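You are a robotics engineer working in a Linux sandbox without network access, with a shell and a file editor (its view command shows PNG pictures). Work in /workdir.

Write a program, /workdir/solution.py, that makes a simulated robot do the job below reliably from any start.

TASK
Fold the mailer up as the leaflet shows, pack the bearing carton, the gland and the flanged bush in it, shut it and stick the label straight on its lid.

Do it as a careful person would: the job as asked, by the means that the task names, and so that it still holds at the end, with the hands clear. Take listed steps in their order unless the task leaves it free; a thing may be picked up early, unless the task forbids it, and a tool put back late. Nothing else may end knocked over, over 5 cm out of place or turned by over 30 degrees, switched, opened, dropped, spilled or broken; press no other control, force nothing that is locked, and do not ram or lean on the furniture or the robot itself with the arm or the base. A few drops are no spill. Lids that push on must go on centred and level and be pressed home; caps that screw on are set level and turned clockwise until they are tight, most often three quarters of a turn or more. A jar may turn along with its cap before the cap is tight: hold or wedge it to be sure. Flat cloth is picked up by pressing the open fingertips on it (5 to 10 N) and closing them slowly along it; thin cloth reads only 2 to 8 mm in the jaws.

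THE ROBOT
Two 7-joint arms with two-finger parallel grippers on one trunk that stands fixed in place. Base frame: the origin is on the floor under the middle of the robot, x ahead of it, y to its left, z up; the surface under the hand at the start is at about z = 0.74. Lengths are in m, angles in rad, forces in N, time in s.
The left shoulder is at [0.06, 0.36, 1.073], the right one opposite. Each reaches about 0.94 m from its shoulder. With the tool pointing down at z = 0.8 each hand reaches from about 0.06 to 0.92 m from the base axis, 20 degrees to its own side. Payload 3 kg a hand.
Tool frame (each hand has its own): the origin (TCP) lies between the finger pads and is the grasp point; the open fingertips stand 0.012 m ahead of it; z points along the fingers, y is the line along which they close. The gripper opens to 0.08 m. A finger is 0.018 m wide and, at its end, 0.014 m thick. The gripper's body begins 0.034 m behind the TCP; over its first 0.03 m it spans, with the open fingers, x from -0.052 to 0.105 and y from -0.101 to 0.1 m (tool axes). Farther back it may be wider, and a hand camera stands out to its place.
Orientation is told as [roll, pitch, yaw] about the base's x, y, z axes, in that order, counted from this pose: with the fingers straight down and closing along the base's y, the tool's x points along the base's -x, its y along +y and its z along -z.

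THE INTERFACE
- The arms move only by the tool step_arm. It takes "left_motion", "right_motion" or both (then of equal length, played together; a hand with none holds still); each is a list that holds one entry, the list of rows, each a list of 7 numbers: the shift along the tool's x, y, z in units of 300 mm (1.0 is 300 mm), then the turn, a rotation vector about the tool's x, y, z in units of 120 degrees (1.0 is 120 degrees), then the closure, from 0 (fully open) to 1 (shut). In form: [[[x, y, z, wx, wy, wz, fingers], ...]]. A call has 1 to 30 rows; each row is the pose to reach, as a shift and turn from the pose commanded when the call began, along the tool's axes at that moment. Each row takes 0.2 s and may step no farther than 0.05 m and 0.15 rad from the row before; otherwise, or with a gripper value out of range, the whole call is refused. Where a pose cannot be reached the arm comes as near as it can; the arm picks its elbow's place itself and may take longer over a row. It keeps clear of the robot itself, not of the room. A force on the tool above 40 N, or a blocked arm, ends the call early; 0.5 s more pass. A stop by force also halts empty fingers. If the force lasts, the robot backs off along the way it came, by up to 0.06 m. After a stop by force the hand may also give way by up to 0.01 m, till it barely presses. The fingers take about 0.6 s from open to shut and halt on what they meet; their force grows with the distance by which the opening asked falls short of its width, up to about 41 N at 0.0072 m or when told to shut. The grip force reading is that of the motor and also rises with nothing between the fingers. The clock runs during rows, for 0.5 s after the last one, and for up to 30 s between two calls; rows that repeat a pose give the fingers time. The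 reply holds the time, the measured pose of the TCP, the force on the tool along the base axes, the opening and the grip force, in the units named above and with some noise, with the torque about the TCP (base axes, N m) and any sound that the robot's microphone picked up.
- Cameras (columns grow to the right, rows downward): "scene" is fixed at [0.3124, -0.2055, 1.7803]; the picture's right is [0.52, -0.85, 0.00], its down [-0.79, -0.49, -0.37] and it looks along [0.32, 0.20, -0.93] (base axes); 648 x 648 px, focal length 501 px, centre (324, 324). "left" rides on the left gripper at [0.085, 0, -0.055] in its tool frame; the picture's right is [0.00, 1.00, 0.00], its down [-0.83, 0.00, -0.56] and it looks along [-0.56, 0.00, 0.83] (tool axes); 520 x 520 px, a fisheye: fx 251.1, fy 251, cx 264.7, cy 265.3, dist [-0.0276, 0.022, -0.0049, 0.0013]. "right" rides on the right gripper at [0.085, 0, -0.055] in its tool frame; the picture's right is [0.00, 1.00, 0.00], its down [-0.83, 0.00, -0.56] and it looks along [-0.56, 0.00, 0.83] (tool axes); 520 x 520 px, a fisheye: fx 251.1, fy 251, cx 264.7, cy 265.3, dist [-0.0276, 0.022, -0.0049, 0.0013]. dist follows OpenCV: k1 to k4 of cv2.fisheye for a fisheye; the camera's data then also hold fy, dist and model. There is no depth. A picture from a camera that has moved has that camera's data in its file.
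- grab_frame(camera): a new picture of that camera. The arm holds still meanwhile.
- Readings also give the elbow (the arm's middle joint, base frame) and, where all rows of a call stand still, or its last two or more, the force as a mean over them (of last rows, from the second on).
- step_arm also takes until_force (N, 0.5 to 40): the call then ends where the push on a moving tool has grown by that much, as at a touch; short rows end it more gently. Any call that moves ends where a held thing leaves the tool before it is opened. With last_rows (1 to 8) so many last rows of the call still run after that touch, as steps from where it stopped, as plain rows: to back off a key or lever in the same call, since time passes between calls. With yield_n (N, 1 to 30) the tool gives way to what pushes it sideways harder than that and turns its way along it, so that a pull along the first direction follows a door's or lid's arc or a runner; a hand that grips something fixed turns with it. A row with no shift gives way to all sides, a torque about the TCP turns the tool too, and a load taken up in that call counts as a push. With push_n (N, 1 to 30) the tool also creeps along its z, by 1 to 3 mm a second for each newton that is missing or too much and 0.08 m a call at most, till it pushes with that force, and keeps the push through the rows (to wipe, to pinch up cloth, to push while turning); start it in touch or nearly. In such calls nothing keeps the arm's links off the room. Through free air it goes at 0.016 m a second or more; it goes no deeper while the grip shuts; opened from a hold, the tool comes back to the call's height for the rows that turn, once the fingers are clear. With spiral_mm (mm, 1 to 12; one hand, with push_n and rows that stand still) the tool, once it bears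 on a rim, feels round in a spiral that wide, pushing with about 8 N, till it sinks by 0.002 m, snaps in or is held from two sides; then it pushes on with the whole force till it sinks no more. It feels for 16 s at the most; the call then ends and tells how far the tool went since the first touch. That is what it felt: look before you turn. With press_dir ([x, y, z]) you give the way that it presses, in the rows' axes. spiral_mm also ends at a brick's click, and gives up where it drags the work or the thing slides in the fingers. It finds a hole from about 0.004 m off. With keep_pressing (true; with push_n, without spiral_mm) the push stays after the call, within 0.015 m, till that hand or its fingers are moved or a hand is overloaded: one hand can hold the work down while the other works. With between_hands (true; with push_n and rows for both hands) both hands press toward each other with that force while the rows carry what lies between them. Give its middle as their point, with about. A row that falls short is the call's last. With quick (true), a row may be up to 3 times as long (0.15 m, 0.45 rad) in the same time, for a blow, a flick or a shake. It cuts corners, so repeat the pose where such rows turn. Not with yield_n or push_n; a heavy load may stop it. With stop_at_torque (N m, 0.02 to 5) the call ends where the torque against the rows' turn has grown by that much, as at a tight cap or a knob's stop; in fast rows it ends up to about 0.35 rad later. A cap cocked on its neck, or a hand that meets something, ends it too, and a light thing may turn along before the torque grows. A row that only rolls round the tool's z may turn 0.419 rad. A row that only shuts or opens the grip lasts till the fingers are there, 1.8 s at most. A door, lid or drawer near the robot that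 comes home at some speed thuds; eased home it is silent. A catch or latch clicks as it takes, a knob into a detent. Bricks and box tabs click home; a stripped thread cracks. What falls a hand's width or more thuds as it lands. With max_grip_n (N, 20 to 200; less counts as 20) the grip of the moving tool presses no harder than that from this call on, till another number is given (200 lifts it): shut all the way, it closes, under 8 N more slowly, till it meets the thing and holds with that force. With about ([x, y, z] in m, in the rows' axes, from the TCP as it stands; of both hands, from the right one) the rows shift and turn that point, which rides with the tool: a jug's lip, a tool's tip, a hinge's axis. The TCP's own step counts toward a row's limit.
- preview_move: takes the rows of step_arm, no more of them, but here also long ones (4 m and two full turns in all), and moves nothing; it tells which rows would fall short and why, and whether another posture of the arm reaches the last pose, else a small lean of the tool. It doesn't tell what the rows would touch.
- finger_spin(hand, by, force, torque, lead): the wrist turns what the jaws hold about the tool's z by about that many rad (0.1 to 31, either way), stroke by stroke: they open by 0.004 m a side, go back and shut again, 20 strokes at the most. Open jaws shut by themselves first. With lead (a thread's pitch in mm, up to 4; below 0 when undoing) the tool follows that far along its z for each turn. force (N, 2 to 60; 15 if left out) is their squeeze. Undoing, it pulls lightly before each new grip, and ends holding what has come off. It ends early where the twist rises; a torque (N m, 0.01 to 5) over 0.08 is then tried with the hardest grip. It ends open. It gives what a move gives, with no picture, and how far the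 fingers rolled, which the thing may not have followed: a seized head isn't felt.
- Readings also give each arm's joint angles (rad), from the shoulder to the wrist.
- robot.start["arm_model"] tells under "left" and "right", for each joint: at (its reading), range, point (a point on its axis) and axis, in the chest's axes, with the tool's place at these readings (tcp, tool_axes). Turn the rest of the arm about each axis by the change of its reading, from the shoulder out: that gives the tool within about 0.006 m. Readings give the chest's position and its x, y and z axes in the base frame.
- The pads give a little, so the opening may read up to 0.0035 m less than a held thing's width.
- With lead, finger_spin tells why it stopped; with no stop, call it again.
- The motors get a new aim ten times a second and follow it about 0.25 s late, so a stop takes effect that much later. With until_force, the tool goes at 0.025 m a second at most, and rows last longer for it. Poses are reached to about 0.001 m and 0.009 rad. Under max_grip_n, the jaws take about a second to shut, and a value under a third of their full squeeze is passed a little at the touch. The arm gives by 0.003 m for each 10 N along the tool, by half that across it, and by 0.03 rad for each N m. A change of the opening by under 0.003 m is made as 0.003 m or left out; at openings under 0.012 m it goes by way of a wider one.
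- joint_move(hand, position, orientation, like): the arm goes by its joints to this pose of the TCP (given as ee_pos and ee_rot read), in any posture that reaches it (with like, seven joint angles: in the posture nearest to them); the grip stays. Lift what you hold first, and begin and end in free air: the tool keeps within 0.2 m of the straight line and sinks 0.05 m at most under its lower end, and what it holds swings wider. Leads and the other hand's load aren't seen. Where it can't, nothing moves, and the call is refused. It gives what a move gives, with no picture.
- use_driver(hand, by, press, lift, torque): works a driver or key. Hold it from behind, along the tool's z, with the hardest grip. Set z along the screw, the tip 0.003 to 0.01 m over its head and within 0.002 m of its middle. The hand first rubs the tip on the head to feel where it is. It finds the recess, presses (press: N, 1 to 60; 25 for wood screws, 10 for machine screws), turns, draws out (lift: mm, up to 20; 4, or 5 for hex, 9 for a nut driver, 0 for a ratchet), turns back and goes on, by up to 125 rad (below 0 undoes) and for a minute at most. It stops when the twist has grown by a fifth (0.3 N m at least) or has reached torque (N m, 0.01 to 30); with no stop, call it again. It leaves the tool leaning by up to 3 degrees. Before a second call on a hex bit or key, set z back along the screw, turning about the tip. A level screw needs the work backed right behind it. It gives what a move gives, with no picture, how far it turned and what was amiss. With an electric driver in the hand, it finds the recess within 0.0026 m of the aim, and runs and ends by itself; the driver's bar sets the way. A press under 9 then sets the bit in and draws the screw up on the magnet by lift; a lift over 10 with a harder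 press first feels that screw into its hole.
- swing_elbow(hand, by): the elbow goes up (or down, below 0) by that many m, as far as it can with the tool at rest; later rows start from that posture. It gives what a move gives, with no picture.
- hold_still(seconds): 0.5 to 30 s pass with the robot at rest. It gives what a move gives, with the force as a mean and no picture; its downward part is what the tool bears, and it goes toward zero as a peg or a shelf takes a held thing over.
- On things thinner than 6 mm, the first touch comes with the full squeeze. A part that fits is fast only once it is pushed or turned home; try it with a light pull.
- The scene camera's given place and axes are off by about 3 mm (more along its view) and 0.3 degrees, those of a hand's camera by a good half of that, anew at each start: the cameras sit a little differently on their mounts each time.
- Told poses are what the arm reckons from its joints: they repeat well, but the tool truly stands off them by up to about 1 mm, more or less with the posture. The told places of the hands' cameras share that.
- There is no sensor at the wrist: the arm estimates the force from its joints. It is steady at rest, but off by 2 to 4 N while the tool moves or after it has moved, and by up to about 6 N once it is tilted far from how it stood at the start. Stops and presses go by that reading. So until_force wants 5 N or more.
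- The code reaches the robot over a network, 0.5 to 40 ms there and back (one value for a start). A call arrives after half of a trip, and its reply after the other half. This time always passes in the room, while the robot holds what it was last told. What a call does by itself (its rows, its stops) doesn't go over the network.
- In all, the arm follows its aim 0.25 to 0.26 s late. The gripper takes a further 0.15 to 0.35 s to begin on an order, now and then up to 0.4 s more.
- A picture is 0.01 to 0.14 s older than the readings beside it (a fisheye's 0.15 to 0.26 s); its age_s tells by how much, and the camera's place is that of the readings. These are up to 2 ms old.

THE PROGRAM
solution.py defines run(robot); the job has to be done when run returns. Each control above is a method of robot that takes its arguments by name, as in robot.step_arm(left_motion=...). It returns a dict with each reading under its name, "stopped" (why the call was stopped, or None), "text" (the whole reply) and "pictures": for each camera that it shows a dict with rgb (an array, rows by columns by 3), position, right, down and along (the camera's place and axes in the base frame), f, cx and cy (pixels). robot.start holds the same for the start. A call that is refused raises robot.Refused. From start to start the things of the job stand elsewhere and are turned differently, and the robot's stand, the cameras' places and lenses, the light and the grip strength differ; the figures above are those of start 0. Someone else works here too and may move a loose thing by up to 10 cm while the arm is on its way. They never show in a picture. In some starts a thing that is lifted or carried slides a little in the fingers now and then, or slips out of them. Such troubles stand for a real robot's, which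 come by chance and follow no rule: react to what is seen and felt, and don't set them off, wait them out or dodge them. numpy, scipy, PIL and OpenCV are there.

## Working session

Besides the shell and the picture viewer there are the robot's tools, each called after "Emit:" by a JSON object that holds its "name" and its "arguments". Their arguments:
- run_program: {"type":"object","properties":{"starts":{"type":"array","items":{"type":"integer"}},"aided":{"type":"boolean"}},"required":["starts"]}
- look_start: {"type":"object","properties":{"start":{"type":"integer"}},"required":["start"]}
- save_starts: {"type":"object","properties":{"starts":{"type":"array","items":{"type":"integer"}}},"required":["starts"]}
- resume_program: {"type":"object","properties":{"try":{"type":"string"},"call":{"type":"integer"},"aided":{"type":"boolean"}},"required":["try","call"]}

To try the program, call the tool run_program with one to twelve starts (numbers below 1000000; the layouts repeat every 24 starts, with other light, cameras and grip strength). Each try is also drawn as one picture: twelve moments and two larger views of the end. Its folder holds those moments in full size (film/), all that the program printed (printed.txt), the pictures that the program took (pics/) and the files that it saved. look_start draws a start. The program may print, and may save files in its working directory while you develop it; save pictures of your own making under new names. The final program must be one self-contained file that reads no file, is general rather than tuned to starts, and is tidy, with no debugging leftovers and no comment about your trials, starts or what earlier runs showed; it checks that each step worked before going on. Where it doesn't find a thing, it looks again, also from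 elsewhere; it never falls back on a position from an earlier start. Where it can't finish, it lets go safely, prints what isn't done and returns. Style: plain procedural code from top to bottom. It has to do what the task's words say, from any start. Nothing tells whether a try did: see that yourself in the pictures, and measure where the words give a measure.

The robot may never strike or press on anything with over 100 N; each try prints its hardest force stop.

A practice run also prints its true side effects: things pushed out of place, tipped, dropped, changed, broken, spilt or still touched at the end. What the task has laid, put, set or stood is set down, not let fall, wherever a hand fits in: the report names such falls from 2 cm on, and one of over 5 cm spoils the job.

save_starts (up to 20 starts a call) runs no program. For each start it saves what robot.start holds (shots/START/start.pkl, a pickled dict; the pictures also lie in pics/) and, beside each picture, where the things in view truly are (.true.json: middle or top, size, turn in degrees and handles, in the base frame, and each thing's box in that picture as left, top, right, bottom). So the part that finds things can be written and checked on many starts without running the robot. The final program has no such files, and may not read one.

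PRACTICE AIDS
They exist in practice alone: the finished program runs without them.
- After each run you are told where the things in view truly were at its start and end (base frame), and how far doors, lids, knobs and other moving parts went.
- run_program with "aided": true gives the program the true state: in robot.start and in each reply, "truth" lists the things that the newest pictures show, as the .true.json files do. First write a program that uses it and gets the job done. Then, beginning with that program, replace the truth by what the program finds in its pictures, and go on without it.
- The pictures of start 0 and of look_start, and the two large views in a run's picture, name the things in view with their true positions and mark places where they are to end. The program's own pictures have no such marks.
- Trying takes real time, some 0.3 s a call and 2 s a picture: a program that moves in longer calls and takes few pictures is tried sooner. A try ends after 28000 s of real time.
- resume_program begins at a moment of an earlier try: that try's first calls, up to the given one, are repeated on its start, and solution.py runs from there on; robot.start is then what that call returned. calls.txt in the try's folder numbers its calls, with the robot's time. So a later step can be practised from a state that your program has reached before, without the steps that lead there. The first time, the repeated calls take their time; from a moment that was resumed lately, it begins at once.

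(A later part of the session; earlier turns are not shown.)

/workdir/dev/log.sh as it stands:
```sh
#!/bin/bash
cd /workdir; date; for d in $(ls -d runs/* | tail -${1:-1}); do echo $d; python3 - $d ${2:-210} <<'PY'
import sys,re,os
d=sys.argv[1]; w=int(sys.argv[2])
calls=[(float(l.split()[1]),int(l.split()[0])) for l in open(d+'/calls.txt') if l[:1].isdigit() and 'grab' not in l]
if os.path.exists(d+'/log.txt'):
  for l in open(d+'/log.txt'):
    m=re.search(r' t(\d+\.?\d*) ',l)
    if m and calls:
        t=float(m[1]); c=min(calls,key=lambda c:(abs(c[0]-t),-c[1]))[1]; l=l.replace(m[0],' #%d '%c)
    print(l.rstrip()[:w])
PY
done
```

```bash
cd /workdir && cat src/c_fold.py
```

```text
# ---------------------------------------------------------------- folding

WALL_HINGE, WALL_HEIGHT = 59.0, 64.5
EAR_HINGE, EAR_LENGTH = 94.9, 55.0
SIDE_HINGE = 98.3
PINCH_X, PINCH_ROLL = 76.0, 10.0
PINCH_FORCE = 32
LIFT_DEPTH = 17.0
CLAMP_RADIUS = 34.0


def outward(hand):
    return 90 - 90 * SIDE[hand]


def front_pose(frame, hand, point, tilt, roll, gap, offset=(0, 0, 0), twist=0.0):
    """A hand whose fingers close across the front wall: tilted toward the robot, and rolled to its own side.

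    The offset (mm: outward, toward the lid, along the fingers) names the place in the hand that lies at the point.
    """
    lean = turn(UP, frame[2] + twist) @ turn((1, 0, 0), tilt) @ turn((0, 1, 0), roll * SIDE[hand])
    return place(frame, point) - lean @ (np.multiply(offset, (SIDE[hand], 1, -1))) / 1000, lean @ turn(UP, outward(hand) + 180) @ DOWN_POSE, gap


def front_point(hand, angle, radius, outside=0.0):
    return (SIDE[hand] * PINCH_X, -WALL_HINGE - radius * cos(angle) - outside * sin(angle), MID + radius * sin(angle) - outside * cos(angle))


def pinch_pose(frame, hand, angle=90, radius=52, gap=0, roll=PINCH_ROLL):
    return front_pose(frame, hand, front_point(hand, angle, radius), 90 - angle, roll, gap)


def tipped(frame, holder, angle, waypoint):
    """A waypoint that goes along when the mailer is tipped about the floor's edge on the holding hand's side."""
    pivot = place(frame, (SIDE[holder] * SIDE_HINGE, 0, 0))
    tip = turn(heading(frame[2] + 90), SIDE[holder] * angle)
    return pivot + tip @ (waypoint[0] - pivot), tip @ waypoint[1], waypoint[2]


def floor_pose(frame, z):
    return tip_pose(frame, (-50, 20, z), 180, 180, 18, -HALF_FINGER)


def raise_front_wall(frame):
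    """The left hand holds the floor down. A right finger lifts the front wall where it overhangs the table, takes it and stands it upright."""
    def pushing(angle, tilt, beyond=-0.5, gap=80, back=0):
        return front_pose(frame, 'right', front_point('right', angle, WALL_HEIGHT + beyond, MID), tilt, 0, gap, (0, -gap / 2, TIP - LIFT_DEPTH + back))

    def pinching(angle):
        return pinch_pose(frame, 'right', angle, WALL_HEIGHT + TIP - LIFT_DEPTH, roll=0)
    travel_both({'left': floor_pose(frame, 18), 'right': pushing(0, 17, 5, back=38)}, 90)
    move_both({'left': [floor_pose(frame, 6)], 'right': [pushing(0, 17, 5, back=22)]}, step=6)
    move_both({'left': [floor_pose(frame, -3)], 'right': [pushing(0, 17, 5)]}, step=2.5); st('beside', frame)
    move('right', pushing(0, 17, -1), step=2); st('bite', frame)
    move('right', pushing(8, 24, -1), pushing(16, 32, -1), pushing(26, 40), step=4, swing=3); st('lifted', frame)
    move('right', *[pushing(angle, min(40, 90 - angle)) for angle in (34, 42, 50, 55)], step=6); st('pushed', frame)
    move('right', *[pushing(55, 35, gap=gap) for gap in (68, 56, 44, 32, 20, 8)], *[pinching(55)] * 3, max_grip_n=200); st('pinched', frame)
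    move('left', raised(S['aim']['left'], 90)); st('alone', frame)
    move('right', *[pinching(angle) for angle in (62, 70, 80, 90)], step=6); st('upright', frame)


def carry_by_wall(frame):
    move('right', pinch_pose(frame, 'right', radius=WALL_HEIGHT + TIP - LIFT_DEPTH + 0.5, roll=0), step=20); st('slid', frame)


def take_front_wall(frame, hand, radius=52, angle=90):
    travel(hand, pinch_pose(frame, hand, angle, 90, 30), 120)
    move(hand, pinch_pose(frame, hand, angle, radius + 6, 30), step=12)
    move(hand, pinch_pose(frame, hand, angle, radius, 30), step=2)
    grip(hand, 0, 3, max_grip_n=PINCH_FORCE); st('taken', frame)
    check(holds_card(hand), 'the front wall is not in the fingers')


def leave_front_wall(frame, hand):
    let_go(hand, 30)
    move(hand, pinch_pose(frame, hand, 90, 120, 30))


def fold_front_ear(frame, hand):
    """The shut fingers sweep the upright front wall's ear round, nearly onto the wall; it springs back to square."""
    side = SIDE[hand]

    def sweep(angle, z=40):
        ahead = MID + 9.3 * abs(sin(angle)) + 17 * abs(cos(angle))
        point = (side * (EAR_HINGE + 38 * cos(angle) + ahead * sin(angle)), -WALL_HINGE + 38 * sin(angle) - ahead * cos(angle), z)
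        return tip_pose(frame, point, outward(hand), outward(hand), 20)
    travel(hand, sweep(-15, 75), 100)
    move(hand, sweep(-15), *[sweep(angle) for angle in range(0, 166, 15)], sweep(172), sweep(176), sweep(176), step=14); st('swept', frame)
    move(hand, *[sweep(angle) for angle in (160, 140, 120, 100, 80)], sweep(80, 90), step=20); st('rest', frame)


def back_ear_pose(frame, hand, angle, lean, under=0.0, radius=EAR_LENGTH):
    """The shut fingers' inner side touches the flat back wall's ear at a radius, with the tips `under` mm beyond that."""
    reach = radius * cos(angle) + MID * sin(angle) - under * sin(lean)
    z = MID + radius * sin(angle) - MID * cos(angle) - under * cos(lean)
    return tip_pose(frame, (SIDE[hand] * (EAR_HINGE + reach), 84, z), outward(hand), outward(hand), lean, HALF_FINGER)


def fold_back_ear(frame, hand):
    """The other hand tips the blank so that the fingers get under the back ear, and they fold it right over."""
    holder = OTHER[hand]
    hold = S['aim'][holder]

    def ear(tip, *pose):
        return tipped(frame, holder, tip, back_ear_pose(frame, hand, *pose))
    travel(hand, ear(8, 0, 33, 0, EAR_LENGTH + 30), 100)
    move(holder, tipped(frame, holder, 8, hold), swing=3); st('tipped', frame)
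    move(hand, ear(8, 0, 33, 17, EAR_LENGTH + 12), ear(8, 0, 33, 17, EAR_LENGTH + 1), step=8)
    steps = [(8, 8, 33, 16), (8, 18, 33, 14), (8, 28, 33, 12), (6, 38, 31, 11), (3, 50, 28, 11), (0, 62, 20, 11)]
    move_both({hand: [ear(*step) for step in steps], holder: [tipped(frame, holder, step[0], hold) for step in steps]}, step=8); st('ear up', frame)
    over = [ear(0, angle, 0, 0, EAR_LENGTH - 11) for angle in (90, 105, 120, 135, 150, 162, 171, 176, 176)]
    move(hand, ear(0, 76, 10, 11), *over, step=12); st('over', frame)
    move(hand, *over[4::-1], ear(0, 80, 0, -30), step=20); st('rest', frame)


def raise_back_wall(frame, hand):
    """The hand takes the standing back ear and swings the back wall up by it. The blank gives a little under the pull."""
    def holding(angle, gap=0):
        hinge = WALL_HINGE - np.interp(angle, (0, 20, 68, 96), (0, 11, 13, 2))
        point = (SIDE[hand] * EAR_HINGE, hinge + 41 * cos(angle) - 47 * sin(angle), MID + 41 * sin(angle) + 47 * cos(angle))
        return tip_pose(frame, point, -90, -90, np.interp(angle, (68, 96), (-12, 15)), gap=gap, depth=TIP)
    move(OTHER[hand], pinch_pose(frame, OTHER[hand], 78, CLAMP_RADIUS), swing=4)
    travel(hand, raised(holding(0, 44), 35), 110)
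    move(hand, holding(0, 44), step=12)
    grip(hand, 0, 3, max_grip_n=20); st('ear held', frame)
    move(hand, *[holding(angle) for angle in (*range(4, 97, 4), 96, 92, 89)], step=6); st('back up' + walls(frame), frame)


def clamp_walls(frame, hand):
    """The hand that holds the front wall leans it in, so that its body presses the back ear down and keeps the back wall up."""
    move(hand, *[pinch_pose(frame, hand, angle, CLAMP_RADIUS) for angle in (88, 94.5)], raised(pinch_pose(frame, hand, 94.5, CLAMP_RADIUS), -5),
         step=2, swing=1.5); st('clamped' + walls(frame), frame)
    let_go(OTHER[hand], 30)
    move(OTHER[hand], raised(S['aim'][OTHER[hand]], 70)); st('off' + walls(frame), frame)


def side_point(outer, top, inner, radius):
    """A point (outward, up) on the underside of a side's inner wall, for the angles of the side's three creases."""
    angle = outer + top + inner
    return (SIDE_HINGE + 65 * cos(outer) + 6.7 * cos(outer + top) + radius * cos(angle) + MID * sin(angle),
            MID + 65 * sin(outer) + 6.7 * sin(outer + top) + radius * sin(angle) - MID * cos(angle))


def side_pose(frame, hand, point, lean, gap, back, depth=0.0):
    return tip_pose(frame, (SIDE[hand] * point[0], -5, point[1]), -90, outward(hand), lean, back, gap, depth)


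def raise_side(frame, hand):
    """The other hand tips the mailer so that a finger gets under the side, and it creases the outer wall upright."""
    holder = OTHER[hand]
    hold = S['aim'][holder]

    def pushing(tip, outer, flex, radius=61):
        lean = np.clip(72 - outer, -8, 38) + tip * 0.5
        return tipped(frame, holder, tip, side_pose(frame, hand, side_point(outer, flex, flex, radius), lean, 80, -40, 19))
    travel(hand, pushing(7, 0, 0, 85), 130)
    move(holder, tipped(frame, holder, 7, hold), swing=3); st('tipped', frame)
    move(hand, pushing(7, 0, 0, 63), step=8); st('under', frame)
    steps = [(7, 2, 2), (4, 6, 6), (0, 14, 8)]
    move_both({hand: [pushing(*step) for step in steps], holder: [tipped(frame, holder, step[0], hold) for step in steps]}, step=7); st('level', frame)
    move(hand, *[pushing(0, outer, 8) for outer in (22, 30, 40, 50, 60, 70, 77, 84)], step=11); st('raised', frame)
    move(hand, *[pushing(0, outer, 2) for outer in (70, 55, 40)], side_pose(frame, hand, (235, 160), 20, 80, -40), step=18); st('rest', frame)


def loosen_clamp(frame, hand):
    """The clamping fingers open a little, so that the front wall leans out of the way of the side's top."""
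    move(hand, *[(*raised(S['aim'][hand], -2)[:2], 8)] * 4, step=2); st('loose' + walls(frame), frame)


def rolling_pose(frame, hand, angle):
    """The inner finger's back, and then its pad, on the inner wall that has been rolled over by this angle in all."""
    top = min(angle - 98, 98)
    lean = np.interp(angle, (185, 245), (15, -4))
    point = side_point(90, top, angle - 90 - top, np.interp(angle, (110, 140, 205, 240), (40, 18, 18, 46)))
    gap = 40 if angle < 175 else (SIDE_HINGE + 2 - point[0] + max(0, (point[1] - 66) * sin(lean))) / cos(lean)
    return side_pose(frame, hand, point, lean, gap, gap / 2 + (THICK_FINGER if angle < 180 - lean else 0))


def squeezing_pose(frame, hand, inner, z, gap=None):
    """The inner fingertip low on the inner wall, the outer finger's root on the outer wall's top."""
    width = max(11, (SIDE_HINGE + MID - inner) * cos(7) + (67 - z) * sin(7))
    return side_pose(frame, hand, (inner, z), -7, width if gap is None else gap, width / 2)


def roll_side(frame, hand):
    """The fingers roll the inner wall over the ears, draw its tabs to their slots, and the palm presses them in till they click."""
    def upright(outer):
        return raised(side_pose(frame, hand, side_point(outer, 4, 4, 61), 15, 40, 20 + THICK_FINGER), -20)

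    def palm(z):
        return side_pose(frame, hand, (95.5, z - TIP), 0, 24, 0)
    move(hand, *[side_pose(frame, hand, (215, z), 20, 40, 20 + THICK_FINGER) for z in (140, 80)])
    move(hand, *[upright(outer) for outer in (45, 55, 65, 75, 85, 90)], step=12); st('up', frame)
    move(hand, *[rolling_pose(frame, hand, angle) for angle in (110, 125, 140, 160, 170)], step=8); st('a170' + tab(hand) + walls(frame), frame)
    way = [rolling_pose(frame, hand, angle) for angle in (180, 190, 200, 215, 230, 240, 247)]
    for _ in range(4):
        drawing = [(79, 22), (82, 22), (85, 22.5), (88, 23), (91, 23), (92, 23, 8), (92, 23, 5), (92, 23, 0), (92, 23, 0)]
        move(hand, *way, *[squeezing_pose(frame, hand, *at) for at in drawing], step=7, max_grip_n=40); st('closed' + tab(hand) + walls(frame), frame)
        move(hand, *[squeezing_pose(frame, hand, 92, z, 0) for z in (23, 23, 15, 15, 15, 22.5)], step=2, max_grip_n=20); st('pushed' + tab(hand) + walls(frame), frame)
        move(hand, *[palm(z) for z in (35, 35, 35, 35, 27.5, 27.5, 38)], step=2); st('palm' + tab(hand) + walls(frame), frame)
        if clicks():
            move(hand, raised(S['aim'][hand], 80)); st('off', frame)
            return
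        way = []
    raise Trouble('the tabs of the %s side did not click' % hand)


def fold_ears(hand):
    fold_front_ear(look(hand), hand)
    fold_back_ear(S['frame'], hand)
    look(hand, {hand + ' front ear': 92, hand + ' back ear': 92})


def fold_side(hand):
    raise_side(S['frame'], hand)
    if hand == 'left':
        loosen_clamp(S['frame'], 'right')
    roll_side(look(hand, {hand + ' outer wall': 42, hand + ' wall top': 2, hand + ' inner wall': 2}), hand)
    look(hand, {hand + ' outer wall': 90, hand + ' wall top': 90, hand + ' inner wall': 90})


def erect():
    """Folds the blank up to an open box. One hand holds the front wall all the time."""
    raise_front_wall(S['frame'])
    check(holds_card('right'), 'the front wall was not caught')
    carry_by_wall(S['work'])
    S['frame'] = S['work']
    take_front_wall(look('left', {'front wall': 90}), 'left')
    leave_front_wall(S['frame'], 'right')
    fold_ears('right')
    take_front_wall(S['frame'], 'right', CLAMP_RADIUS)
    leave_front_wall(S['frame'], 'left')
    fold_ears('left')
    raise_back_wall(S['frame'], 'left')
    clamp_walls(S['frame'], 'right')
    look('left', {'front wall': 94, 'back wall': 87})
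    fold_side('left')
    take_front_wall(S['frame'], 'left', 45, 87.5)
    leave_front_wall(S['frame'], 'right')
    look('right', {'front wall': 88})
    fold_side('right')
    leave_front_wall(S['frame'], 'left')
```

```bash
cd /workdir && cat src/d_lid.py src/e_label.py src/dbg.py dev/mk.sh
```

```text
# ---------------------------------------------------------------- packing

PACKING = {'gland': (-49, -22, 12, 15), 'flanged bush': (49, -22, 12, 15), 'bearing carton': (0, -2, 0, 24)}


def packing_pose(frame, name, above=0.0, gap=0.0):
    x, y, lean, z = PACKING[name]
    return tip_pose(frame, (x, y, z + above), -90, 180 if x > 0 else 0, lean, gap=gap)


def pack_part(frame, name):
    pick_part(name)
    beside = [tip_pose(frame, point, -90) for point in ((-265, 20, 90), (-175, -12, 90))]
    if local(frame, S['aim']['left'][0])[1] > 0:
        move('left', *route('left', beside[0], 60), beside[1])
    travel('left', packing_pose(frame, name, 70), 100)
    move('left', packing_pose(frame, name, 8), step=16)
    move('left', packing_pose(frame, name), step=3); st('down', frame)
    let_go('left', opening('left') + 7); st('open', frame)
    move('left', raised(S['aim']['left'], 72), *beside[::-1])
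    del S['parts'][name]


def pack():
    travel('right', look_pose(S['frame'], 'right', (60, 0, 0)), 200)
    for name in PACKING:
        pack_part(see_mailer(['right']), name); where()


# ---------------------------------------------------------------- the lid

LID_HINGE = np.array([0.0, 59.0, 66.6])
LID_LENGTH, TUCK_LENGTH, WING_HINGE = 114.6, 58.0, 87.0


def wing_pose(frame, hand, x, y, gap, z=128):
    """A hand that comes from its own side, with the fingers closing across the upright lid."""
    return tip_pose(frame, (SIDE[hand] * (x + 3.5), y, z), outward(hand), outward(hand), 66, gap=gap)


def fold_wing(frame, hand):
    """The front finger sweeps the wing round, and the fingers then squeeze it flat on the lid."""
    def sweep(angle, z=128):
        return wing_pose(frame, hand, WING_HINGE + 44 * cos(angle) + MID * sin(angle),
                         LID_HINGE[1] - 44 * sin(angle) + MID * cos(angle) + THICK_FINGER + 20, 40, z)
    travel(hand, wing_pose(frame, hand, 175, 110, 40), 190)
    move(hand, sweep(-20), step=25); st('behind', frame)
    move(hand, *[sweep(angle) for angle in (0, 15, 30, 45, 60, 75, 90)], step=12); st('90', frame)
    move(hand, wing_pose(frame, hand, 62, 49, 40), step=8); st('in', frame)
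    move(hand, *[wing_pose(frame, hand, 62, 58 - gap * 9 / 40, gap) for gap in (32, 24, 16, 8, 0, 0)], max_grip_n=200); st('squeezed', frame)


def leave_wing(frame, hand):
    move(hand, *[wing_pose(frame, hand, 62, 58 - gap * 9 / 40, gap) for gap in (12, 12, 24, 40, 40)]); st('opened', frame)
    move(hand, wing_pose(frame, hand, 130, 49, 40), step=14); st('rest', frame)


def lid_point(lid, tuck, radius):
    """A point (Y, z) on the outside of the lid or its tuck, that far from the crease between them (below 0: on the lid)."""
    angle = lid + (tuck if radius > 0 else 0)
    return LID_HINGE[1:] + LID_LENGTH * np.array([-sin(lid), cos(lid)]) + [MID * cos(angle) - radius * sin(angle), MID * sin(angle) + radius * cos(angle)]


def tuck_pose(frame, point, lean, gap, back):
    return tip_pose(frame, (0, *point), 0, -90, lean, back, gap)


def straddling(frame, lid, tuck, reach=42):
    """The fingertips on both faces of the lid's front corner."""
    front, rear = lid_point(lid, tuck, reach), lid_point(lid, tuck, -46)
    return tuck_pose(frame, (front + rear) / 2, np.degrees(np.arctan2(*(rear - front)[::-1])), np.linalg.norm(rear - front), 0)


def fold_tuck(frame):
    """The right hand's front finger sweeps the tuck over, and the rear one then closes on the lid behind it."""
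    def sweep(angle, gap=76):
        back = np.interp(angle, (35, 70), (THICK_FINGER, 0)) + gap / 2
        return tuck_pose(frame, lid_point(0, angle, np.interp(angle, (35, 70), (48, 42))), -32, gap, -back)
    travel('right', sweep(-25), 275); st('behind', frame)
    move('right', *[sweep(angle) for angle in (0, 15, 35, 55, 70)], step=10); st('70', frame)
    move('right', *[sweep(angle) for angle in (85, 100, 110)], step=8); st('110', frame)
    move('right', sweep(110, 66), *[straddling(frame, 0, 110)] * 3, step=6); st('straddled', frame)


def shut_lid(frame):
    def pressing(lid, lean, gap=80):
        return tuck_pose(frame, lid_point(lid, 0, -46), lean, gap, gap / 2)
    for lids in ((8, 16, 24, 32), (38, 44, 50), (55, 60, 64)):
        move('right', *[straddling(frame, lid, 110) for lid in lids], step=9, swing=4); st('lid %d' % lids[-1], frame)
    move('right', pressing(65, 20, 60), pressing(67, 10, 76), step=4, swing=4); st('open', frame)
    move('right', *[pressing(lid, 0) for lid in (74, 80, 86, 90)], step=5, swing=4); st('lid 90', frame)
    move('right', raised(pressing(90, 0), -3), step=1); st('pressed', frame)
    move('right', raised(pressing(90, 0), 80), step=10); st('off', frame)


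def shut():
    """Folds the wings and the tuck, each while the other hand holds the box, and shuts the lid."""
    frame = see_mailer(['right'])
    take_front_wall(frame, 'left', 50, 88.5)
    fold_wing(frame, 'right')
    leave_front_wall(frame, 'left')
    fold_wing(frame, 'left')
    leave_wing(frame, 'right')
    fold_tuck(frame)
    leave_wing(frame, 'left')
    shut_lid(frame)
    travel_both({hand: look_pose(frame, hand) for hand in HANDS}, 200)
    see_mailer(HANDS, {'lid': 90, 'tuck': 90, 'left wing': 95, 'right wing': 95}); where()


# ---------------------------------------------------------------- the label

LABEL_LENGTH, LABEL_FLAP = 80.0, 26.7
LID_TOP, LID_MIDDLE = 68.3, 1.7
LABEL_TILT = 22.0


def label_roll(label):
    """The sideways lean that keeps the right hand from leaning toward its own shoulder."""
    return 32.0 if wrap(label[2] + 90 - from_shoulder('right', label)[1]) > -14 else -32.0


def label_pose(frame, roll, edge, gap, depth=15.0):
    """The label's near edge (Y, z) lies on the front finger's pad, `depth` mm from its tip."""
    lean = turn(UP, frame[2]) @ turn((1, 0, 0), LABEL_TILT) @ turn((0, 1, 0), roll)
    return (place(frame, (0, *edge)) + lean @ (0, gap / 2, TIP - depth) / 1000, lean @ turn(UP, 0 if roll > 0 else 180) @ DOWN_POSE, gap)


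def label_edge(far_edge, top, *angles):
    """Where the label's near edge is when its thirds slope up by these angles from its far edge."""
    return np.array([far_edge - LABEL_FLAP * cos(np.array(angles)).sum(), top + LABEL_FLAP * sin(np.array(angles)).sum()])


def take_label(label, roll):
    def lifting(angle, gap=70, depth=15, clear=0):
        return label_pose(label, roll, label_edge(LABEL_LENGTH / 2 - clear, FEEDER_TOP, angle, 0, 0), gap, depth)
    upright = 90 - LABEL_TILT
    travel('right', raised(lifting(0, clear=14), 30), 170)
    move('right', lifting(0, 70, 24, 10), lifting(0, 70, 24, 3), step=8)
    move('right', lifting(0), lifting(20), step=4)
    move('right', lifting(40), lifting(55), lifting(upright), step=5)
    move('right', *[lifting(upright, gap) for gap in (56, 42, 28, 16, 8, 0, 0, 0)], max_grip_n=20)
    for angles in ((upright, 30, 0), (upright, 50, 25), (upright, upright, upright)):
        move('right', label_pose(label, roll, label_edge(LABEL_LENGTH / 2 - 8, FEEDER_TOP, *angles), 0), step=8)
    move('right', raised(S['aim']['right'], 30))


def lay_label(frame, roll):
    def laying(*angles, gap=0):
        return label_pose(frame, roll, label_edge(LID_MIDDLE + LABEL_LENGTH / 2, LID_TOP, *angles), gap)
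    upright = 90 - LABEL_TILT
    travel('right', raised(laying(upright, upright, upright), 12), 185)
    for angles in ((upright, upright, upright), (upright, 58, 45), (upright, 45, 20), (upright, 25, 0), (upright, 2, 0)):
        move('right', laying(*angles), step=6)
    move('right', *[laying(upright, 2, 0, gap=gap) for gap in (14, 14, 30, 30)])
    move('right', laying(52, 2, 0, gap=30), step=5)
    position, rotation, gap = S['aim']['right']
    move('right', (position + heading(frame[2] - 90) * 0.025, rotation, 60), step=5)
    move('right', raised(S['aim']['right'], 40))


def press_label(frame, spots):
    for y, gap in spots:
        def pose(z):
            return tip_pose(frame, (0, LID_MIDDLE + y, LID_TOP + z), -90, gap=gap)
        move('right', pose(4), step=12)
        move('right', *[pose(z) for z in (1, -1, -3, -5, -7, -7)])
        move('right', pose(4))


def stick_label():
    travel('right', tip_pose(square_to_robot(S['frame']), (0, 50, 190), -90, gap=80), 200)
    frame = see_mailer(['right'])
    label = S['label']
    travel('right', tip_pose((max(0.4, label[0] + 0.03), label[1], 0), (0, 0, FEEDER_TOP + 110), 180, gap=80), 200)
    label = see_label(take_pictures('right'), label, 0.03)
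    roll = label_roll(label)
    take_label(label, roll); lab('taken', label)
    lay_label(frame, roll); lab('laid', frame)
    travel('right', tip_pose(frame, (0, 0, LID_TOP + 25), -90), 110)
    press_label(frame, [(y, gap) for gap in (0, 26) for y in (0, 27, -27)])
    travel('right', tip_pose(frame, (0, 50, 190), -90, gap=80), 200)
    see_mailer(['right']); lab('pressed', frame)


# ---------------------------------------------------------------- the job

def run(robot):
    begin(robot)
    steps = [('finding the things', survey), ('sliding the mailer to the edge', bring_to_edge), ('folding the mailer', erect),
             ('packing the parts', pack), ('shutting the lid', shut), ('sticking the label', stick_label)]; steps = resumed(steps)
    try:
        while steps:
            steps[0][1]()
            del steps[0]; stage(steps)
    except (Trouble, robot.Refused) as trouble:
        print('Stopped, as %s. Not done: %s.' % (trouble, ', '.join(name for name, _ in steps))); failed(trouble)
import pickle
SHOW=('none',)
from PIL import Image
def log(*a):
    with open('log.txt', 'a') as f: f.write(' '.join(str(x) for x in a) + '\n')
def report(stop, reply, options):
    if 'until_force' not in options or 'limit' in stop or 'reach' in stop:
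        log('STOP', stop[:90], [l[40:200] for l in reply['text'].split('\n') if 'out of reach' in l], [reply[h+'_joint angles'] for h in HANDS])
def snap(cam, name=None):
    if cam != 'scene': note(S['robot'].hold_still(seconds=0.5))
    pic = note(S['robot'].grab_frame(camera=cam))['pictures'][cam]
    if name:
        pickle.dump((pic, S['last']), open(name + '.pkl', 'wb')); Image.fromarray(pic['rgb']).save(name + '.png')
    return pic
def truth(): return {t['name']: t for t in S['last'].get('truth', [])}
def tangles(): return {n[7:]: t['now'] for n, t in truth().items() if 'now' in t}
PAN = {'front wall': (None, (0, -59), (-1, 0), (0, -91.3)), 'back wall': (None, (0, 59), (1, 0), (0, 91.6)),
       'lid': ('back wall', (0, 124.1), (1, 0), (0, 181.4)), 'tuck flap': ('lid', (0, 238.7), (1, 0), (0, 267.7))}
for s_, n_ in ((1, 'right'), (-1, 'left')):
    PAN[n_ + ' outer wall'] = (None, (s_ * 98.3, 0), (0, -s_), (s_ * 131, 0))
    PAN[n_ + ' wall top'] = (n_ + ' outer wall', (s_ * 163.3, 0), (0, -s_), (s_ * 166.8, 0))
    PAN[n_ + ' inner wall'] = (n_ + ' wall top', (s_ * 170, 0), (0, -s_), (s_ * 202.2, 0))
    PAN[n_ + ' front ear'] = ('front wall', (s_ * 94.9, -92.2), (0, -s_), (s_ * 121.3, -90.1))
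    PAN[n_ + ' back ear'] = ('back wall', (s_ * 94.9, 92.3), (0, -s_), (s_ * 121.3, 90.2))
    PAN[n_ + ' lid wing'] = ('lid', (s_ * 86.9, 179.9), (0, -s_), (s_ * 111, 182.1))
def fkp(name, A, pt):
    pt = np.array(pt, float)
    while name:
        par, pv, ax, _ = PAN[name]; pv = np.array([*pv, 1.5])
        pt = pv + turn([*ax, 0.0], A[name]) @ (pt - pv); name = par
    return pt
def true_frame():
    Tt = truth(); A = tangles(); a = []; b = []
    if 'mailer' in Tt: a.append([0, 0, 1.5]); b.append(Tt['mailer']['centre'])
    for n in A:
        for key, pt, nm in (('pivot', PAN[n][1], PAN[n][0]), ('centre', PAN[n][3], n)):
            try: a.append(fkp(nm, A, [*pt, 1.5])); b.append(Tt['mailer ' + n][key])
            except KeyError: pass
    if not a: return None
    a = np.array(a)[:, :2] / 1000; b = np.array(b)[:, :2]; am = a.mean(0); bm = b.mean(0); a -= am; b = b - bm
    y = np.degrees(np.arctan2((a[:, 0] * b[:, 1] - a[:, 1] * b[:, 0]).sum(), (a * b).sum())) if np.abs(a).max() > 0.04 else Tt['mailer']['yaw']
    return (*(bm - turn(UP, y)[:2, :2] @ am), y)
def short(n): return {'lid': 'lid', 'tuck flap': 'tuck'}.get(n) or ''.join(w[0] for w in n.split())
def st(tag, F, hands=HANDS):
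    out = [tag, 't%.1f' % S['last']['time']]
    for h in hands:
        out.append('%s(%.1f %.1f %.1f) F(%.0f %.0f %.0f) g%.1f' % (h[0].upper(), *local(F, measured(h)[0]), *(force(h) @ turn(UP, F[2])), opening(h)))
    G = true_frame()
    if G: out.append('M(%.1f %.1f %.1f)' % (*local(F, [*G[:2], 0])[:2], wrap(G[2] - F[2])))
    m = truth().get('mailer')
    if m and m['tilt']: out.append('tilt%d' % m['tilt'])
    out.append(' '.join('%s=%.0f' % (short(n), a) for n, a in sorted(tangles().items()) if abs(a) >= 1.5 and (short(n) in SHOW or not SHOW)))
    out += [l[:50] for l in S['last']['text'].split('\n') if 'click' in l or 'thud' in l or 'crack' in l]
    log(*out); remember()
KEEP=('aim','mount','angles','parts','frame','edge','label','work','todo')
def remember():
    with open('aims.pkl', 'ab') as f: pickle.dump((S['last']['time'], np.r_[measured('left')[0], measured('right')[0]], {k:S[k] for k in KEEP if k in S}), f)
def recall():
    import glob,os
    now = np.r_[measured('left')[0], measured('right')[0]]
    for path in sorted(glob.glob('/workdir/runs/*/aims.pkl'))[::-1]:
        f = open(path, 'rb'); best=None
        while True:
            try: t, p, aim = pickle.load(f)
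            except EOFError: break
            if abs(t - S['last']['time']) < 0.35 and np.abs(p - now).max() < 0.001: best=aim
        if best:
            S.update(best); S['room']=np.load(os.path.dirname(path)+'/room.npy').astype(np.float32); np.save('room.npy',S['room'].astype(np.float16)); return
    log('NO AIM FOUND')
def stage(steps):
    S['todo']=len(steps); np.save('room.npy',S['room'].astype(np.float16)); st('== STAGE done, %d left'%len(steps),S['frame'],[])
    if len(steps)<=STOP_AT: del steps[:]
STOP_AT=0; FIRST=None
def resumed(steps):
    if S['last']['time'] < 1: return steps
    recall(); steps=steps[len(steps)-S['todo']:]
    if FIRST: steps[0]=('first',FIRST)
    return steps
def failed(e):
    log('TROUBLE', e); st('trouble',S.get('frame',BASE)); snap('scene', 'trouble')
COUNT=[0]
def keep(pictures,tag,extra=None):
    remember(); COUNT[0]+=1; raw=[{k:v for k,v in p.items() if k in ('rgb','position','right','down','along','f','fy','cx','cy','dist','hand','age_s')} for p in pictures]
    pickle.dump((raw,S['last'],{k:S[k] for k in KEEP if k in S},extra),open('v%02d_%s.pkl'%(COUNT[0],tag),'wb')); return 'v%02d'%COUNT[0]
def mine(n): return n.replace(' flap','').replace('lid wing','wing')
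def true_angles():
    A={mine(n):a for n,a in tangles().items()}; return A
def vet(pictures,frame,fitted,guess):
    n=keep(pictures,'mailer',guess); G=true_frame(); m=misfit(pictures,frame,fitted)
    if not G: log(n,'fit %.3f'%m,np.round(frame,4),' '.join('%s=%.0f'%(short(k),a) for k,a in fitted.items())); return frame,fitted,False
    A=true_angles(); e=[*local(G,[*frame[:2],0])[:2],wrap(frame[2]-G[2])]
    log(n,''.join(p['hand'][0] for p in pictures),'t%.1f'%S['last']['time'],'fit %.3f'%m,'err(%.1f %.1f %.1f)'%tuple(e),'moved %.1f'%apart(G,S.get('frame',G)),' '.join('%s=%.0f/%s'%(short(k),a,'%.0f'%A[k] if k in A else '?') for k,a in fitted.items() if k not in A or abs(A[k]-a)>3 or abs(a-guess[k])>4))
    if max(abs(e[0]),abs(e[1]),3*abs(e[2]))>4: log('   VISION OFF'); return (G[0],G[1],frame[2]-e[2]),{k:A.get(k,guess[k]) for k in guess},True
    if m>GOOD_FIT: log('   MISFIT')
    return frame,fitted,True
def vet_part(pictures,name,score,frame):
    n=keep(pictures,'part',name); t=truth().get(name); k=PART_CORNERS[name]
    log(n,name,'%.2f'%score,np.round(frame,3),t and 'err(%.1f %.1f %.0f) tilt %d'%(*(np.array(frame[:2])-t['centre'][:2])*1000,wrap(frame[2]-t['yaw']-90,360/k) if k else 0,t['tilt']))
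def vet_label(pictures,score,frame):
    n=keep(pictures,'label'); t=truth().get('label')
    log(n,'label %.2f'%score,np.round(frame,3),t and 'err(%.1f %.1f %.1f)'%(*local((*t['centre'][:2],t['yaw']),[*frame[:2],0])[:2],wrap(frame[2]-t['yaw'])))
def where():
    T=truth(); F=true_frame() or S['frame']; log('parts',[(n[0],*np.round(local(F,T[n]['centre'])).astype(int).tolist(),T[n].get('tilt')) for n in PART_WIDTH if n in T])
def lab(tag,F):
    snap('right','label_'+tag); t=truth().get('label'); G=true_frame() or F
    log('label',tag,'t%.1f'%S['last']['time'],'g%.1f'%opening('right'),t and (np.round(local(G,t['centre']),1).tolist(),round(float(wrap(t['yaw']-G[2])),1),t['tilt'],t['foot_top_z']),tangles().get('lid')); remember()
def hz():
    t=truth().get('mailer front wall')
    return t and round((t['handles'][0][2] if 'handles' in t else t['centre'][2])*1000-741.5,1)
def see():
    snap('scene'); snap('left'); snap('right'); return true_frame()
def tab(n='left'):
    A=tangles(); 
    try:
        b,t,i=A[n+' outer wall'],A[n+' wall top'],A[n+' inner wall']; a=b+t+i
        return ' [%.1f %.1f %.1f tabX %.1f z %.1f]'%(b,t,i,98.3+65*cos(b)+6.7*cos(b+t)+66*cos(a),1.5+65*sin(b)+6.7*sin(b+t)+66*sin(a))
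    except KeyError: return ''
def tilt_of(F,h):
    R=turn(UP,F[2]).T@measured(h)[1]
    return -np.degrees(np.arctan2(R[1,2],-R[2,2]))
def walls(F):
    A=tangles(); T=truth(); bw=A.get('back wall')
    if bw is None:
        for n in ('left','right'):
            e=T.get('mailer %s back ear'%n)
            if e: a=np.array(e['axis'])*np.sign(e['axis'][2])@turn(UP,F[2]); bw=np.degrees(np.arctan2(a[2],a[1]))
    return ' fw %.1f bw %.1f'%(A.get('front wall',0),bw or 0)
#!/bin/bash
cd /workdir; cat "$@" > solution.py; python3 -m py_compile solution.py
```

```bash
cd /workdir && dev/log.sh 1 190 | sed -n '18,140p'
```

```text
v10 gland 1.09 [0.408 0.303 1.348] err(0.5 0.0 0) tilt 0
gripped gland #43 L(-385.9 -52.6 19.3) F(0 -1 1) g35.6 M(-0.2 -0.1 -0.1)
parked gland #45 L(-562.9 -48.8 19.2) F(-0 -1 -0) g35.6 M(-0.2 -0.1 -0.1)
v11 gland 1.12 [ 0.415  0.48  18.985] err(1.3 -0.2 -0) tilt 0
v12 flanged bush 1.36 [0.311 0.153 0.   ] err(-0.2 -0.1 0) tilt 0
gripped flanged bush #56 L(-234.2 -145.8 18.0) F(-0 -1 1) g27.3 M(-0.3 -0.1 -0.1)
parked flanged bush #59 L(-505.6 73.4 19.6) F(1 -0 0) g27.3 M(-0.2 -0.1 -0.1)
v13 flanged bush 1.22 [0.534 0.42  0.   ] err(-2.3 -0.4 0) tilt 0
hold {'left': (-1, 'back', 270), 'right': (1, 'front', 270)} 17 17
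v14 lr #66 fit 0.002 err(-0.2 -0.2 -0.0) moved 0.5
slid #72 L(-164.7 68.1 12.3) F(1 -1 -0) g0.0 R(166.6 -70.9 12.6) F(-0 0 -2) g0.0 M(1.0 3.1 1.6)
v15 lr #75 fit 0.001 err(0.1 0.3 0.0) moved 7.3
hold {'left': (-1, 'back', 270), 'right': (1, 'front', 270)} 2 2
v16 lr #79 fit 0.001 err(0.0 0.1 -0.0) moved 0.4
slid #85 L(-165.2 69.0 12.1) F(-1 -1 0) g0.0 R(166.3 -70.8 12.6) F(1 -0 -1) g0.0 M(0.9 3.0 1.5)
v17 lr #88 fit 0.001 err(0.1 -0.0 0.1) moved 7.1
hold {'left': (-1, 'back', 270), 'right': (1, 'front', 270)} 2 2
v18 lr #92 fit 0.001 err(-0.2 -0.1 -0.1) moved 0.1
slid #98 L(-164.9 68.3 12.2) F(0 -1 0) g0.0 R(166.3 -70.4 12.6) F(1 -1 -2) g0.0 M(0.7 2.8 1.5)
v19 lr #101 fit 0.001 err(0.1 0.2 0.0) moved 7.0
hold {'left': (-1, 'back', 270), 'right': (1, 'front', 270)} 2 2
v20 lr #105 fit 0.001 err(0.0 -0.1 -0.1) moved 0.2
slid #111 L(-164.6 67.8 12.4) F(-2 -2 -1) g0.0 R(166.3 -70.6 12.8) F(1 0 -1) g0.0 M(0.7 2.6 1.7)
v21 lr #114 fit 0.001 err(0.1 0.2 -0.0) moved 7.0
hold {'left': (-1, 'back', 270), 'right': (1, 'front', 270)} 2 2
v22 lr #118 fit 0.001 err(-0.0 0.0 -0.2) moved 0.3
slid #124 L(-165.5 68.6 12.3) F(1 0 -0) g0.0 R(166.1 -70.3 12.5) F(-0 1 -0) g0.0 M(0.5 2.1 1.5)
v23 lr #127 fit 0.001 err(0.1 0.1 0.1) moved 6.2
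hold {'left': (-1, 'back', 270), 'right': (1, 'front', 270)} 2 2
v24 lr #131 fit 0.001 err(0.1 -0.0 0.0) moved 0.4
slid #137 L(-164.9 68.5 12.2) F(-1 -1 0) g0.0 R(166.0 -71.0 12.6) F(1 1 -3) g0.0 M(0.2 1.5 1.7)
v25 lr #140 fit 0.001 err(0.4 0.3 -0.1) moved 6.0
hold {'left': (-1, 'back', 270), 'right': (1, 'front', 270)} 2 2
v26 lr #144 fit 0.001 err(0.1 0.1 -0.1) moved 0.6
slid #150 L(-165.0 68.6 12.3) F(-1 -1 -1) g0.0 R(166.0 -70.5 12.7) F(1 0 -2) g0.0 M(0.4 1.5 1.7)
v27 lr #153 fit 0.001 err(0.2 0.1 -0.0) moved 6.0
hold {'left': (-1, 'back', 270), 'right': (1, 'front', 270)} 2 2
v28 lr #157 fit 0.001 err(-0.1 -0.0 -0.1) moved 0.2
slid #163 L(-164.8 68.3 12.4) F(-1 -2 1) g0.0 R(166.1 -70.6 12.6) F(0 2 -0) g0.0 M(0.5 1.3 1.6)
v29 lr #166 fit 0.001 err(-0.1 0.2 0.1) moved 5.6
hold {'left': (-1, 'back', 270), 'right': (1, 'front', 270)} 2 2
v30 lr #170 fit 0.001 err(0.1 -0.1 -0.0) moved 0.4
slid #176 L(-164.7 68.6 12.3) F(0 -1 1) g0.0 R(166.6 -71.0 12.5) F(1 2 -2) g0.0 M(0.5 1.2 1.6)
v31 lr #179 fit 0.001 err(0.1 -0.2 0.1) moved 5.6
== STAGE done, 4 left #179 M(-0.1 0.2 -0.1)
beside #184 L(-45.5 19.0 17.1) F(-2 -4 19) g0.0 R(76.9 -91.2 7.7) F(1 -2 0) g79.7 M(-0.0 0.1 -0.1)
bite #185 L(-45.5 19.0 17.1) F(-2 -4 20) g0.0 R(76.5 -85.4 7.5) F(-1 -3 -0) g79.7 M(-0.0 0.1 -0.1)
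lifted #186 L(-45.0 20.0 17.1) F(-1 -1 19) g0.0 R(77.3 -86.0 49.9) F(1 -4 -5) g79.9 M(0.4 1.7 0.9)
pushed #187 L(-44.8 20.5 17.2) F(-0 -0 19) g0.0 R(76.9 -64.1 72.2) F(2 -5 -2) g79.9 M(0.9 2.7 1.5)
pinched #188 L(-44.8 20.7 17.0) F(-0 0 18) g0.0 R(76.9 -94.4 50.2) F(-0 3 1) g3.2 M(1.0 3.4 1.8)
alone #189 L(-45.7 18.2 100.7) F(0 -1 0) g0.0 R(76.6 -95.5 50.9) F(-3 -1 1) g3.2 M(1.5 2.4 1.1) tilt1
upright #190 L(-45.1 19.0 100.2) F(-0 -1 0) g0.0 R(76.1 -60.0 64.7) F(5 -2 8) g3.0 M(2.7 3.4 0.7)
slid #191 L(-45.1 -86.8 100.2) F(1 -1 1) g0.0 R(75.9 -60.9 63.1) F(-1 -6 6) g2.7 M(2.4 -3.3 0.5)
v32 l #193 fit 0.008 err(0.6 0.5 -0.1) moved 4.2
taken #198 L(-75.7 -60.1 55.9) F(-0 0 1) g3.0 R(72.2 -59.4 62.9) F(-0 -3 5) g2.7 M(-0.6 -0.3 0.1)
v33 r #202 fit 0.008 err(0.5 0.2 0.1) moved 0.9
swept #205 L(-76.3 -60.7 55.9) F(-2 -5 1) g3.0 R(62.6 -39.0 51.1) F(2 3 2) g0.0 M(-0.1 -1.6 -0.9)
rest #206 L(-75.7 -59.8 55.9) F(-0 -1 0) g3.0 R(119.7 -26.1 100.9) F(-0 0 -4) g0.0 M(-0.5 -0.2 -0.2)
tipped #208 L(-82.9 -59.9 58.0) F(3 -0 2) g3.0 R(190.0 81.9 45.1) F(-1 0 -1) g0.0 M(-4.8 -0.5 -0.3) tilt4
ear up #210 L(-75.9 -59.5 55.7) F(-0 -1 4) g3.0 R(130.6 82.1 46.9) F(1 1 -1) g0.0 M(-0.5 0.1 -0.1)
over #211 L(-76.0 -59.6 55.6) F(-1 -1 5) g3.0 R(59.6 81.4 17.6) F(0 1 0) g0.0 M(-0.4 0.1 -0.2)
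rest #212 L(-76.0 -59.6 55.6) F(-1 -1 6) g3.0 R(113.8 81.9 96.1) F(-1 -0 -3) g0.0 M(-0.4 0.1 -0.2)
v34 r #214 fit 0.050 err(1.3 12.3 0.3) moved 0.9 rbe=92/?
   VISION OFF
taken #219 L(-75.6 -60.2 55.6) F(1 -1 5) g3.0 R(75.4 -60.8 35.1) F(1 -1 -1) g3.0 M(0.0 -1.2 -0.3)
v35 l #223 fit 0.014 err(-0.6 0.6 -0.2) moved 2.1 rbe=93/0
swept #226 L(-62.3 -37.7 53.4) F(-1 0 -1) g0.0 R(77.1 -59.9 35.4) F(2 -2 1) g3.0 M(0.4 -1.4 0.6)
rest #227 L(-119.0 -25.0 102.4) F(1 -1 -2) g0.0 R(77.0 -59.5 35.6) F(-1 1 -2) g3.0 M(0.7 -0.6 0.2)
tipped #229 L(-189.9 83.2 48.1) F(-2 -1 0) g0.0 R(82.5 -59.3 38.4) F(-1 -0 0) g3.0 M(3.1 -0.7 0.5) tilt8
ear up #231 L(-130.2 82.9 49.4) F(-0 -2 0) g0.0 R(76.9 -59.0 35.3) F(2 -1 1) g3.0 M(1.1 0.1 -0.2)
over #232 L(-59.5 83.4 21.1) F(-0 -1 3) g0.0 R(77.1 -59.1 35.7) F(1 0 0) g3.0 M(1.4 0.1 -0.2)
rest #233 L(-114.1 82.5 99.4) F(-0 -1 -0) g0.0 R(77.0 -59.2 35.7) F(1 -1 -1) g3.0 M(0.9 -0.2 0.0)
v36 l #235 fit 0.014 err(-0.1 -0.3 -0.0) moved 0.9 rbe=94/1 lfe=92/87 lbe=92/88
ear held #240 L(-94.0 99.1 50.5) F(1 -2 1) g3.0 R(75.9 -68.2 34.5) F(-1 -1 -0) g3.0 M(0.1 -1.8 0.0)
back up fw 78.0 bw 85.1 #242 L(-94.9 8.1 46.4) F(-3 -1 6) g3.0 R(76.5 -68.6 34.5) F(2 -4 -1) g3.0 M(0.0 -3.8 0.6)
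clamped fw 92.3 bw 85.2 #243 L(-95.3 8.1 46.4) F(-2 3 2) g3.0 R(76.4 -59.7 35.2) F(5 -8 12) g3.0 M(-0.1 -3.4 0.8)
off fw 92.3 bw 36.1 #245 L(-95.4 7.1 115.5) F(1 -1 0) g30.0 R(75.2 -58.3 35.0) F(3 -3 11) g3.0 M(-0.7 -1.0 0.2)
v37 l #247 fit 0.168 err(18.1 106.6 40.2) moved 1.2 fw=100/92 rbe=94/1 lfe=92/87 lbe=92/88 bw=81/36
   VISION OFF
tipped #250 L(-215.2 -5.9 61.7) F(-1 -1 0) g79.9 R(79.8 -57.3 37.0) F(-3 -3 9) g3.0 M(2.1 0.3 0.2) tilt6
under #251 L(-193.7 -5.3 59.6) F(-1 -1 1) g79.9 R(80.3 -57.1 37.0) F(-2 -2 8) g3.0 M(2.8 0.9 0.1) tilt5
level #252 L(-184.9 -5.5 69.5) F(-1 0 -1) g79.9 R(76.6 -56.7 35.0) F(5 -3 12) g3.0 M(1.0 0.9 -0.0)
raised #253 L(-56.4 -6.6 122.7) F(-1 -1 0) g79.9 R(76.3 -56.6 34.9) F(3 -4 12) g3.0 M(1.0 1.3 -0.3)
rest #254 L(-201.6 -6.0 186.1) F(-0 -1 0) g79.9 R(76.3 -56.6 34.9) F(4 -3 11) g3.0 M(0.9 1.2 -0.2)
loose fw 92.3 bw 28.9 #255 L(-201.4 -6.2 186.4) F(-0 -1 1) g79.9 R(76.4 -56.8 34.8) F(4 -3 16) g8.1 M(0.9 1.2 -0.2)
v38 l #257 fit 0.006 err(-0.2 0.1 -0.0) moved 1.9 lbe=88/? bw=30/29 low=40/?
up #260 L(-126.1 -6.0 118.3) F(-2 -1 0) g39.7 R(75.8 -57.7 34.7) F(4 -4 17) g8.1 M(0.2 0.1 -0.1)
a170 [90.4 64.4 10.4 tabX 28.0 z 86.2] fw 92.3 bw 28.6 #261 L(-96.6 -6.6 81.8) F(-4 -0 1) g39.4 R(75.8 -57.7 34.7) F(4 -4 16) g8.1 M(0.1 0.1 -0.1)
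STOP stopped in row 7 (left hand): the force on the tool passed its limit at 54 N (the readings [] [[0.328, 0.216, 0.113, 2.618, 0.297, 0.267, 0.141], [0.094, 0.586, 0.588, 2.358, -0.508, 0.
TROUBLE a move was stopped: stopped in row 7 (left hand): the force on the tool passed its limit at 54 N (the readings are from after the stop); the commanded pose is now the measured one
trouble #262 L(-88.0 -4.6 79.7) F(1 -1 3) g32.7 R(75.7 -56.1 35.5) F(-1 -1 0) g8.1 M(0.7 3.6 1.9)
```

```bash
cd /workdir && dev/log.sh 1 230 | sed -n '1,18p'; sed -n '20,40p' runs/092_start28/calls.txt | cut -c1-150; cat dev/vl.py
```

```text
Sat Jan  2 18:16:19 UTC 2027
runs/092_start28
v01 lrlr #7 fit 0.000 err(0.2 0.1 0.1) moved 0.5
v02 label 1.00 [  0.534  -0.365 -94.992] err(-0.1 -0.1 0.0)
v03 bearing carton 1.01 [ 0.573  0.137 15.872] err(2.1 -0.8 -0) tilt 0
v04 gland 1.06 [0.396 0.251 2.641] err(-0.7 0.7 1) tilt 0
v05 flanged bush 1.31 [0.311 0.152 0.   ] err(-0.5 -0.7 0) tilt 0
== STAGE done, 5 left #7 M(-0.2 -0.1 -0.1)
edge 0.254 work [  0.465   0.09  -90.   ] from [ 4.5100e-01 -8.4000e-02 -9.1203e+01]
v06 bearing carton 1.03 [ 0.572  0.137 16.218] err(1.4 -0.6 0) tilt 0
gripped bearing carton #16 L(-224.1 116.6 18.7) F(-0 -1 -0) g49.7 M(-0.3 -0.1 -0.1)
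parked bearing carton #18 L(-409.1 193.7 19.4) F(-1 -0 -1) g49.7 M(-0.2 -0.1 -0.1)
v07 bearing carton 1.04 [ 0.653  0.321 85.943] err(1.3 -0.5 -0) tilt 0
v08 gland 1.12 [0.398 0.25  2.625] err(0.6 -0.5 1) tilt 0
gripped gland #29 L(-332.4 -61.2 18.9) F(0 -0 -0) g35.6 M(-0.2 -0.1 -0.1)
STOP stopped in row 5 (left hand): the held thing left the tool; the commanded pose is now the  [] [[-0.305, 0.202, 0.113, 2.868, -0.281, 0.079, 0.325], [-0.147, -0.236, -0.019, 2.583, -0.009, 0.796, -0.162]]
v09 gland 1.11 [0.409 0.3   1.459] err(1.5 -3.2 0) tilt 0
v10 gland 1.09 [0.408 0.303 1.348] err(0.5 0.0 0) tilt 0
20 29.2 s step_arm
21 30.2 s hold_still
22 30.2 s grab_frame
23 31.9 s step_arm
24 34.2 s step_arm
25 35.2 s hold_still
26 35.2 s grab_frame
27 36.8 s step_arm
28 38.3 s step_arm
29 40.2 s step_arm
30 41.8 s step_arm
31 43.0 s step_arm
32 43.8 s step_arm
33 45.6 s step_arm
34 46.6 s step_arm
35 47.6 s hold_still
36 47.6 s grab_frame
37 49.3 s step_arm
38 51.6 s step_arm
39 52.6 s hold_still
40 52.6 s grab_frame
import sys,pickle,glob,json,time,numpy as np,cv2
from PIL import Image
def load(*files):
    g={}; exec(''.join(open('/workdir/src/%s.py'%f).read() for f in files),g); return g
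G=load('a_motion','a_see','b_carry','c_fold','d_lid','e_label','dbg'); globals().update({k:v for k,v in G.items() if k[0]!='_' and k not in('run',)})
def reset(): S['mount']={h:np.zeros(6) for h in HANDS}
def getpic(path,hand=None):
    pic,last=pickle.load(open(path,'rb')); S['last']=last
    return sorted_picture(hand or ('left' if 'left' in path else 'right'),pic)
def overlay(p,faces=(),classes=False,k=1):
    im=p['rgb'].copy()
    if classes:
        for n,c in (('blue',(0,0,255)),('wood',(0,160,0)),('white',(255,0,255)),('dark',(255,255,0))): im[p[n]]=(im[p[n]]*.5+np.array(c)*.5)
    im=cv2.resize(im,None,fx=k,fy=k,interpolation=cv2.INTER_CUBIC)
    for f in faces: cv2.polylines(im,[np.round(((f+.5)*k-.5)*8).astype(np.int32)],True,(255,0,0),1,cv2.LINE_AA,3)
    return im
def sheet(ims,cols,out='/workdir/dev/m.png'):
    ims=list(ims)+[np.zeros_like(ims[0])]*(-len(ims)%cols)
    Image.fromarray(np.vstack([np.hstack(ims[i:i+cols]) for i in range(0,len(ims),cols)])).save(out)
def err(F,T): return np.round([*local(T,[*F[:2],0])[:2],wrap(F[2]-T[2])],2)
def shot(s,c):
    st_=pickle.load(open('/workdir/shots/%d/start.pkl'%s,'rb')); T={}
    for k in ('scene','left','right'):
        for t in json.load(open('/workdir/shots/%d/pics/000_%s.true.json'%(s,k)))['things']: T[t['name']]=t
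    S['last']={'truth':list(T.values())}
    return sorted_picture(c,st_['pictures'][c]),T
def crop(p,c,half,res,img=None):
    g=np.arange(-half,half,res)/1000; X,Y=np.meshgrid(g,-g); P=np.stack([X+c[0],Y+c[1],0*X+c[2]],-1)
    return sample(p['rgb'] if img is None else img,project(p,P))
```

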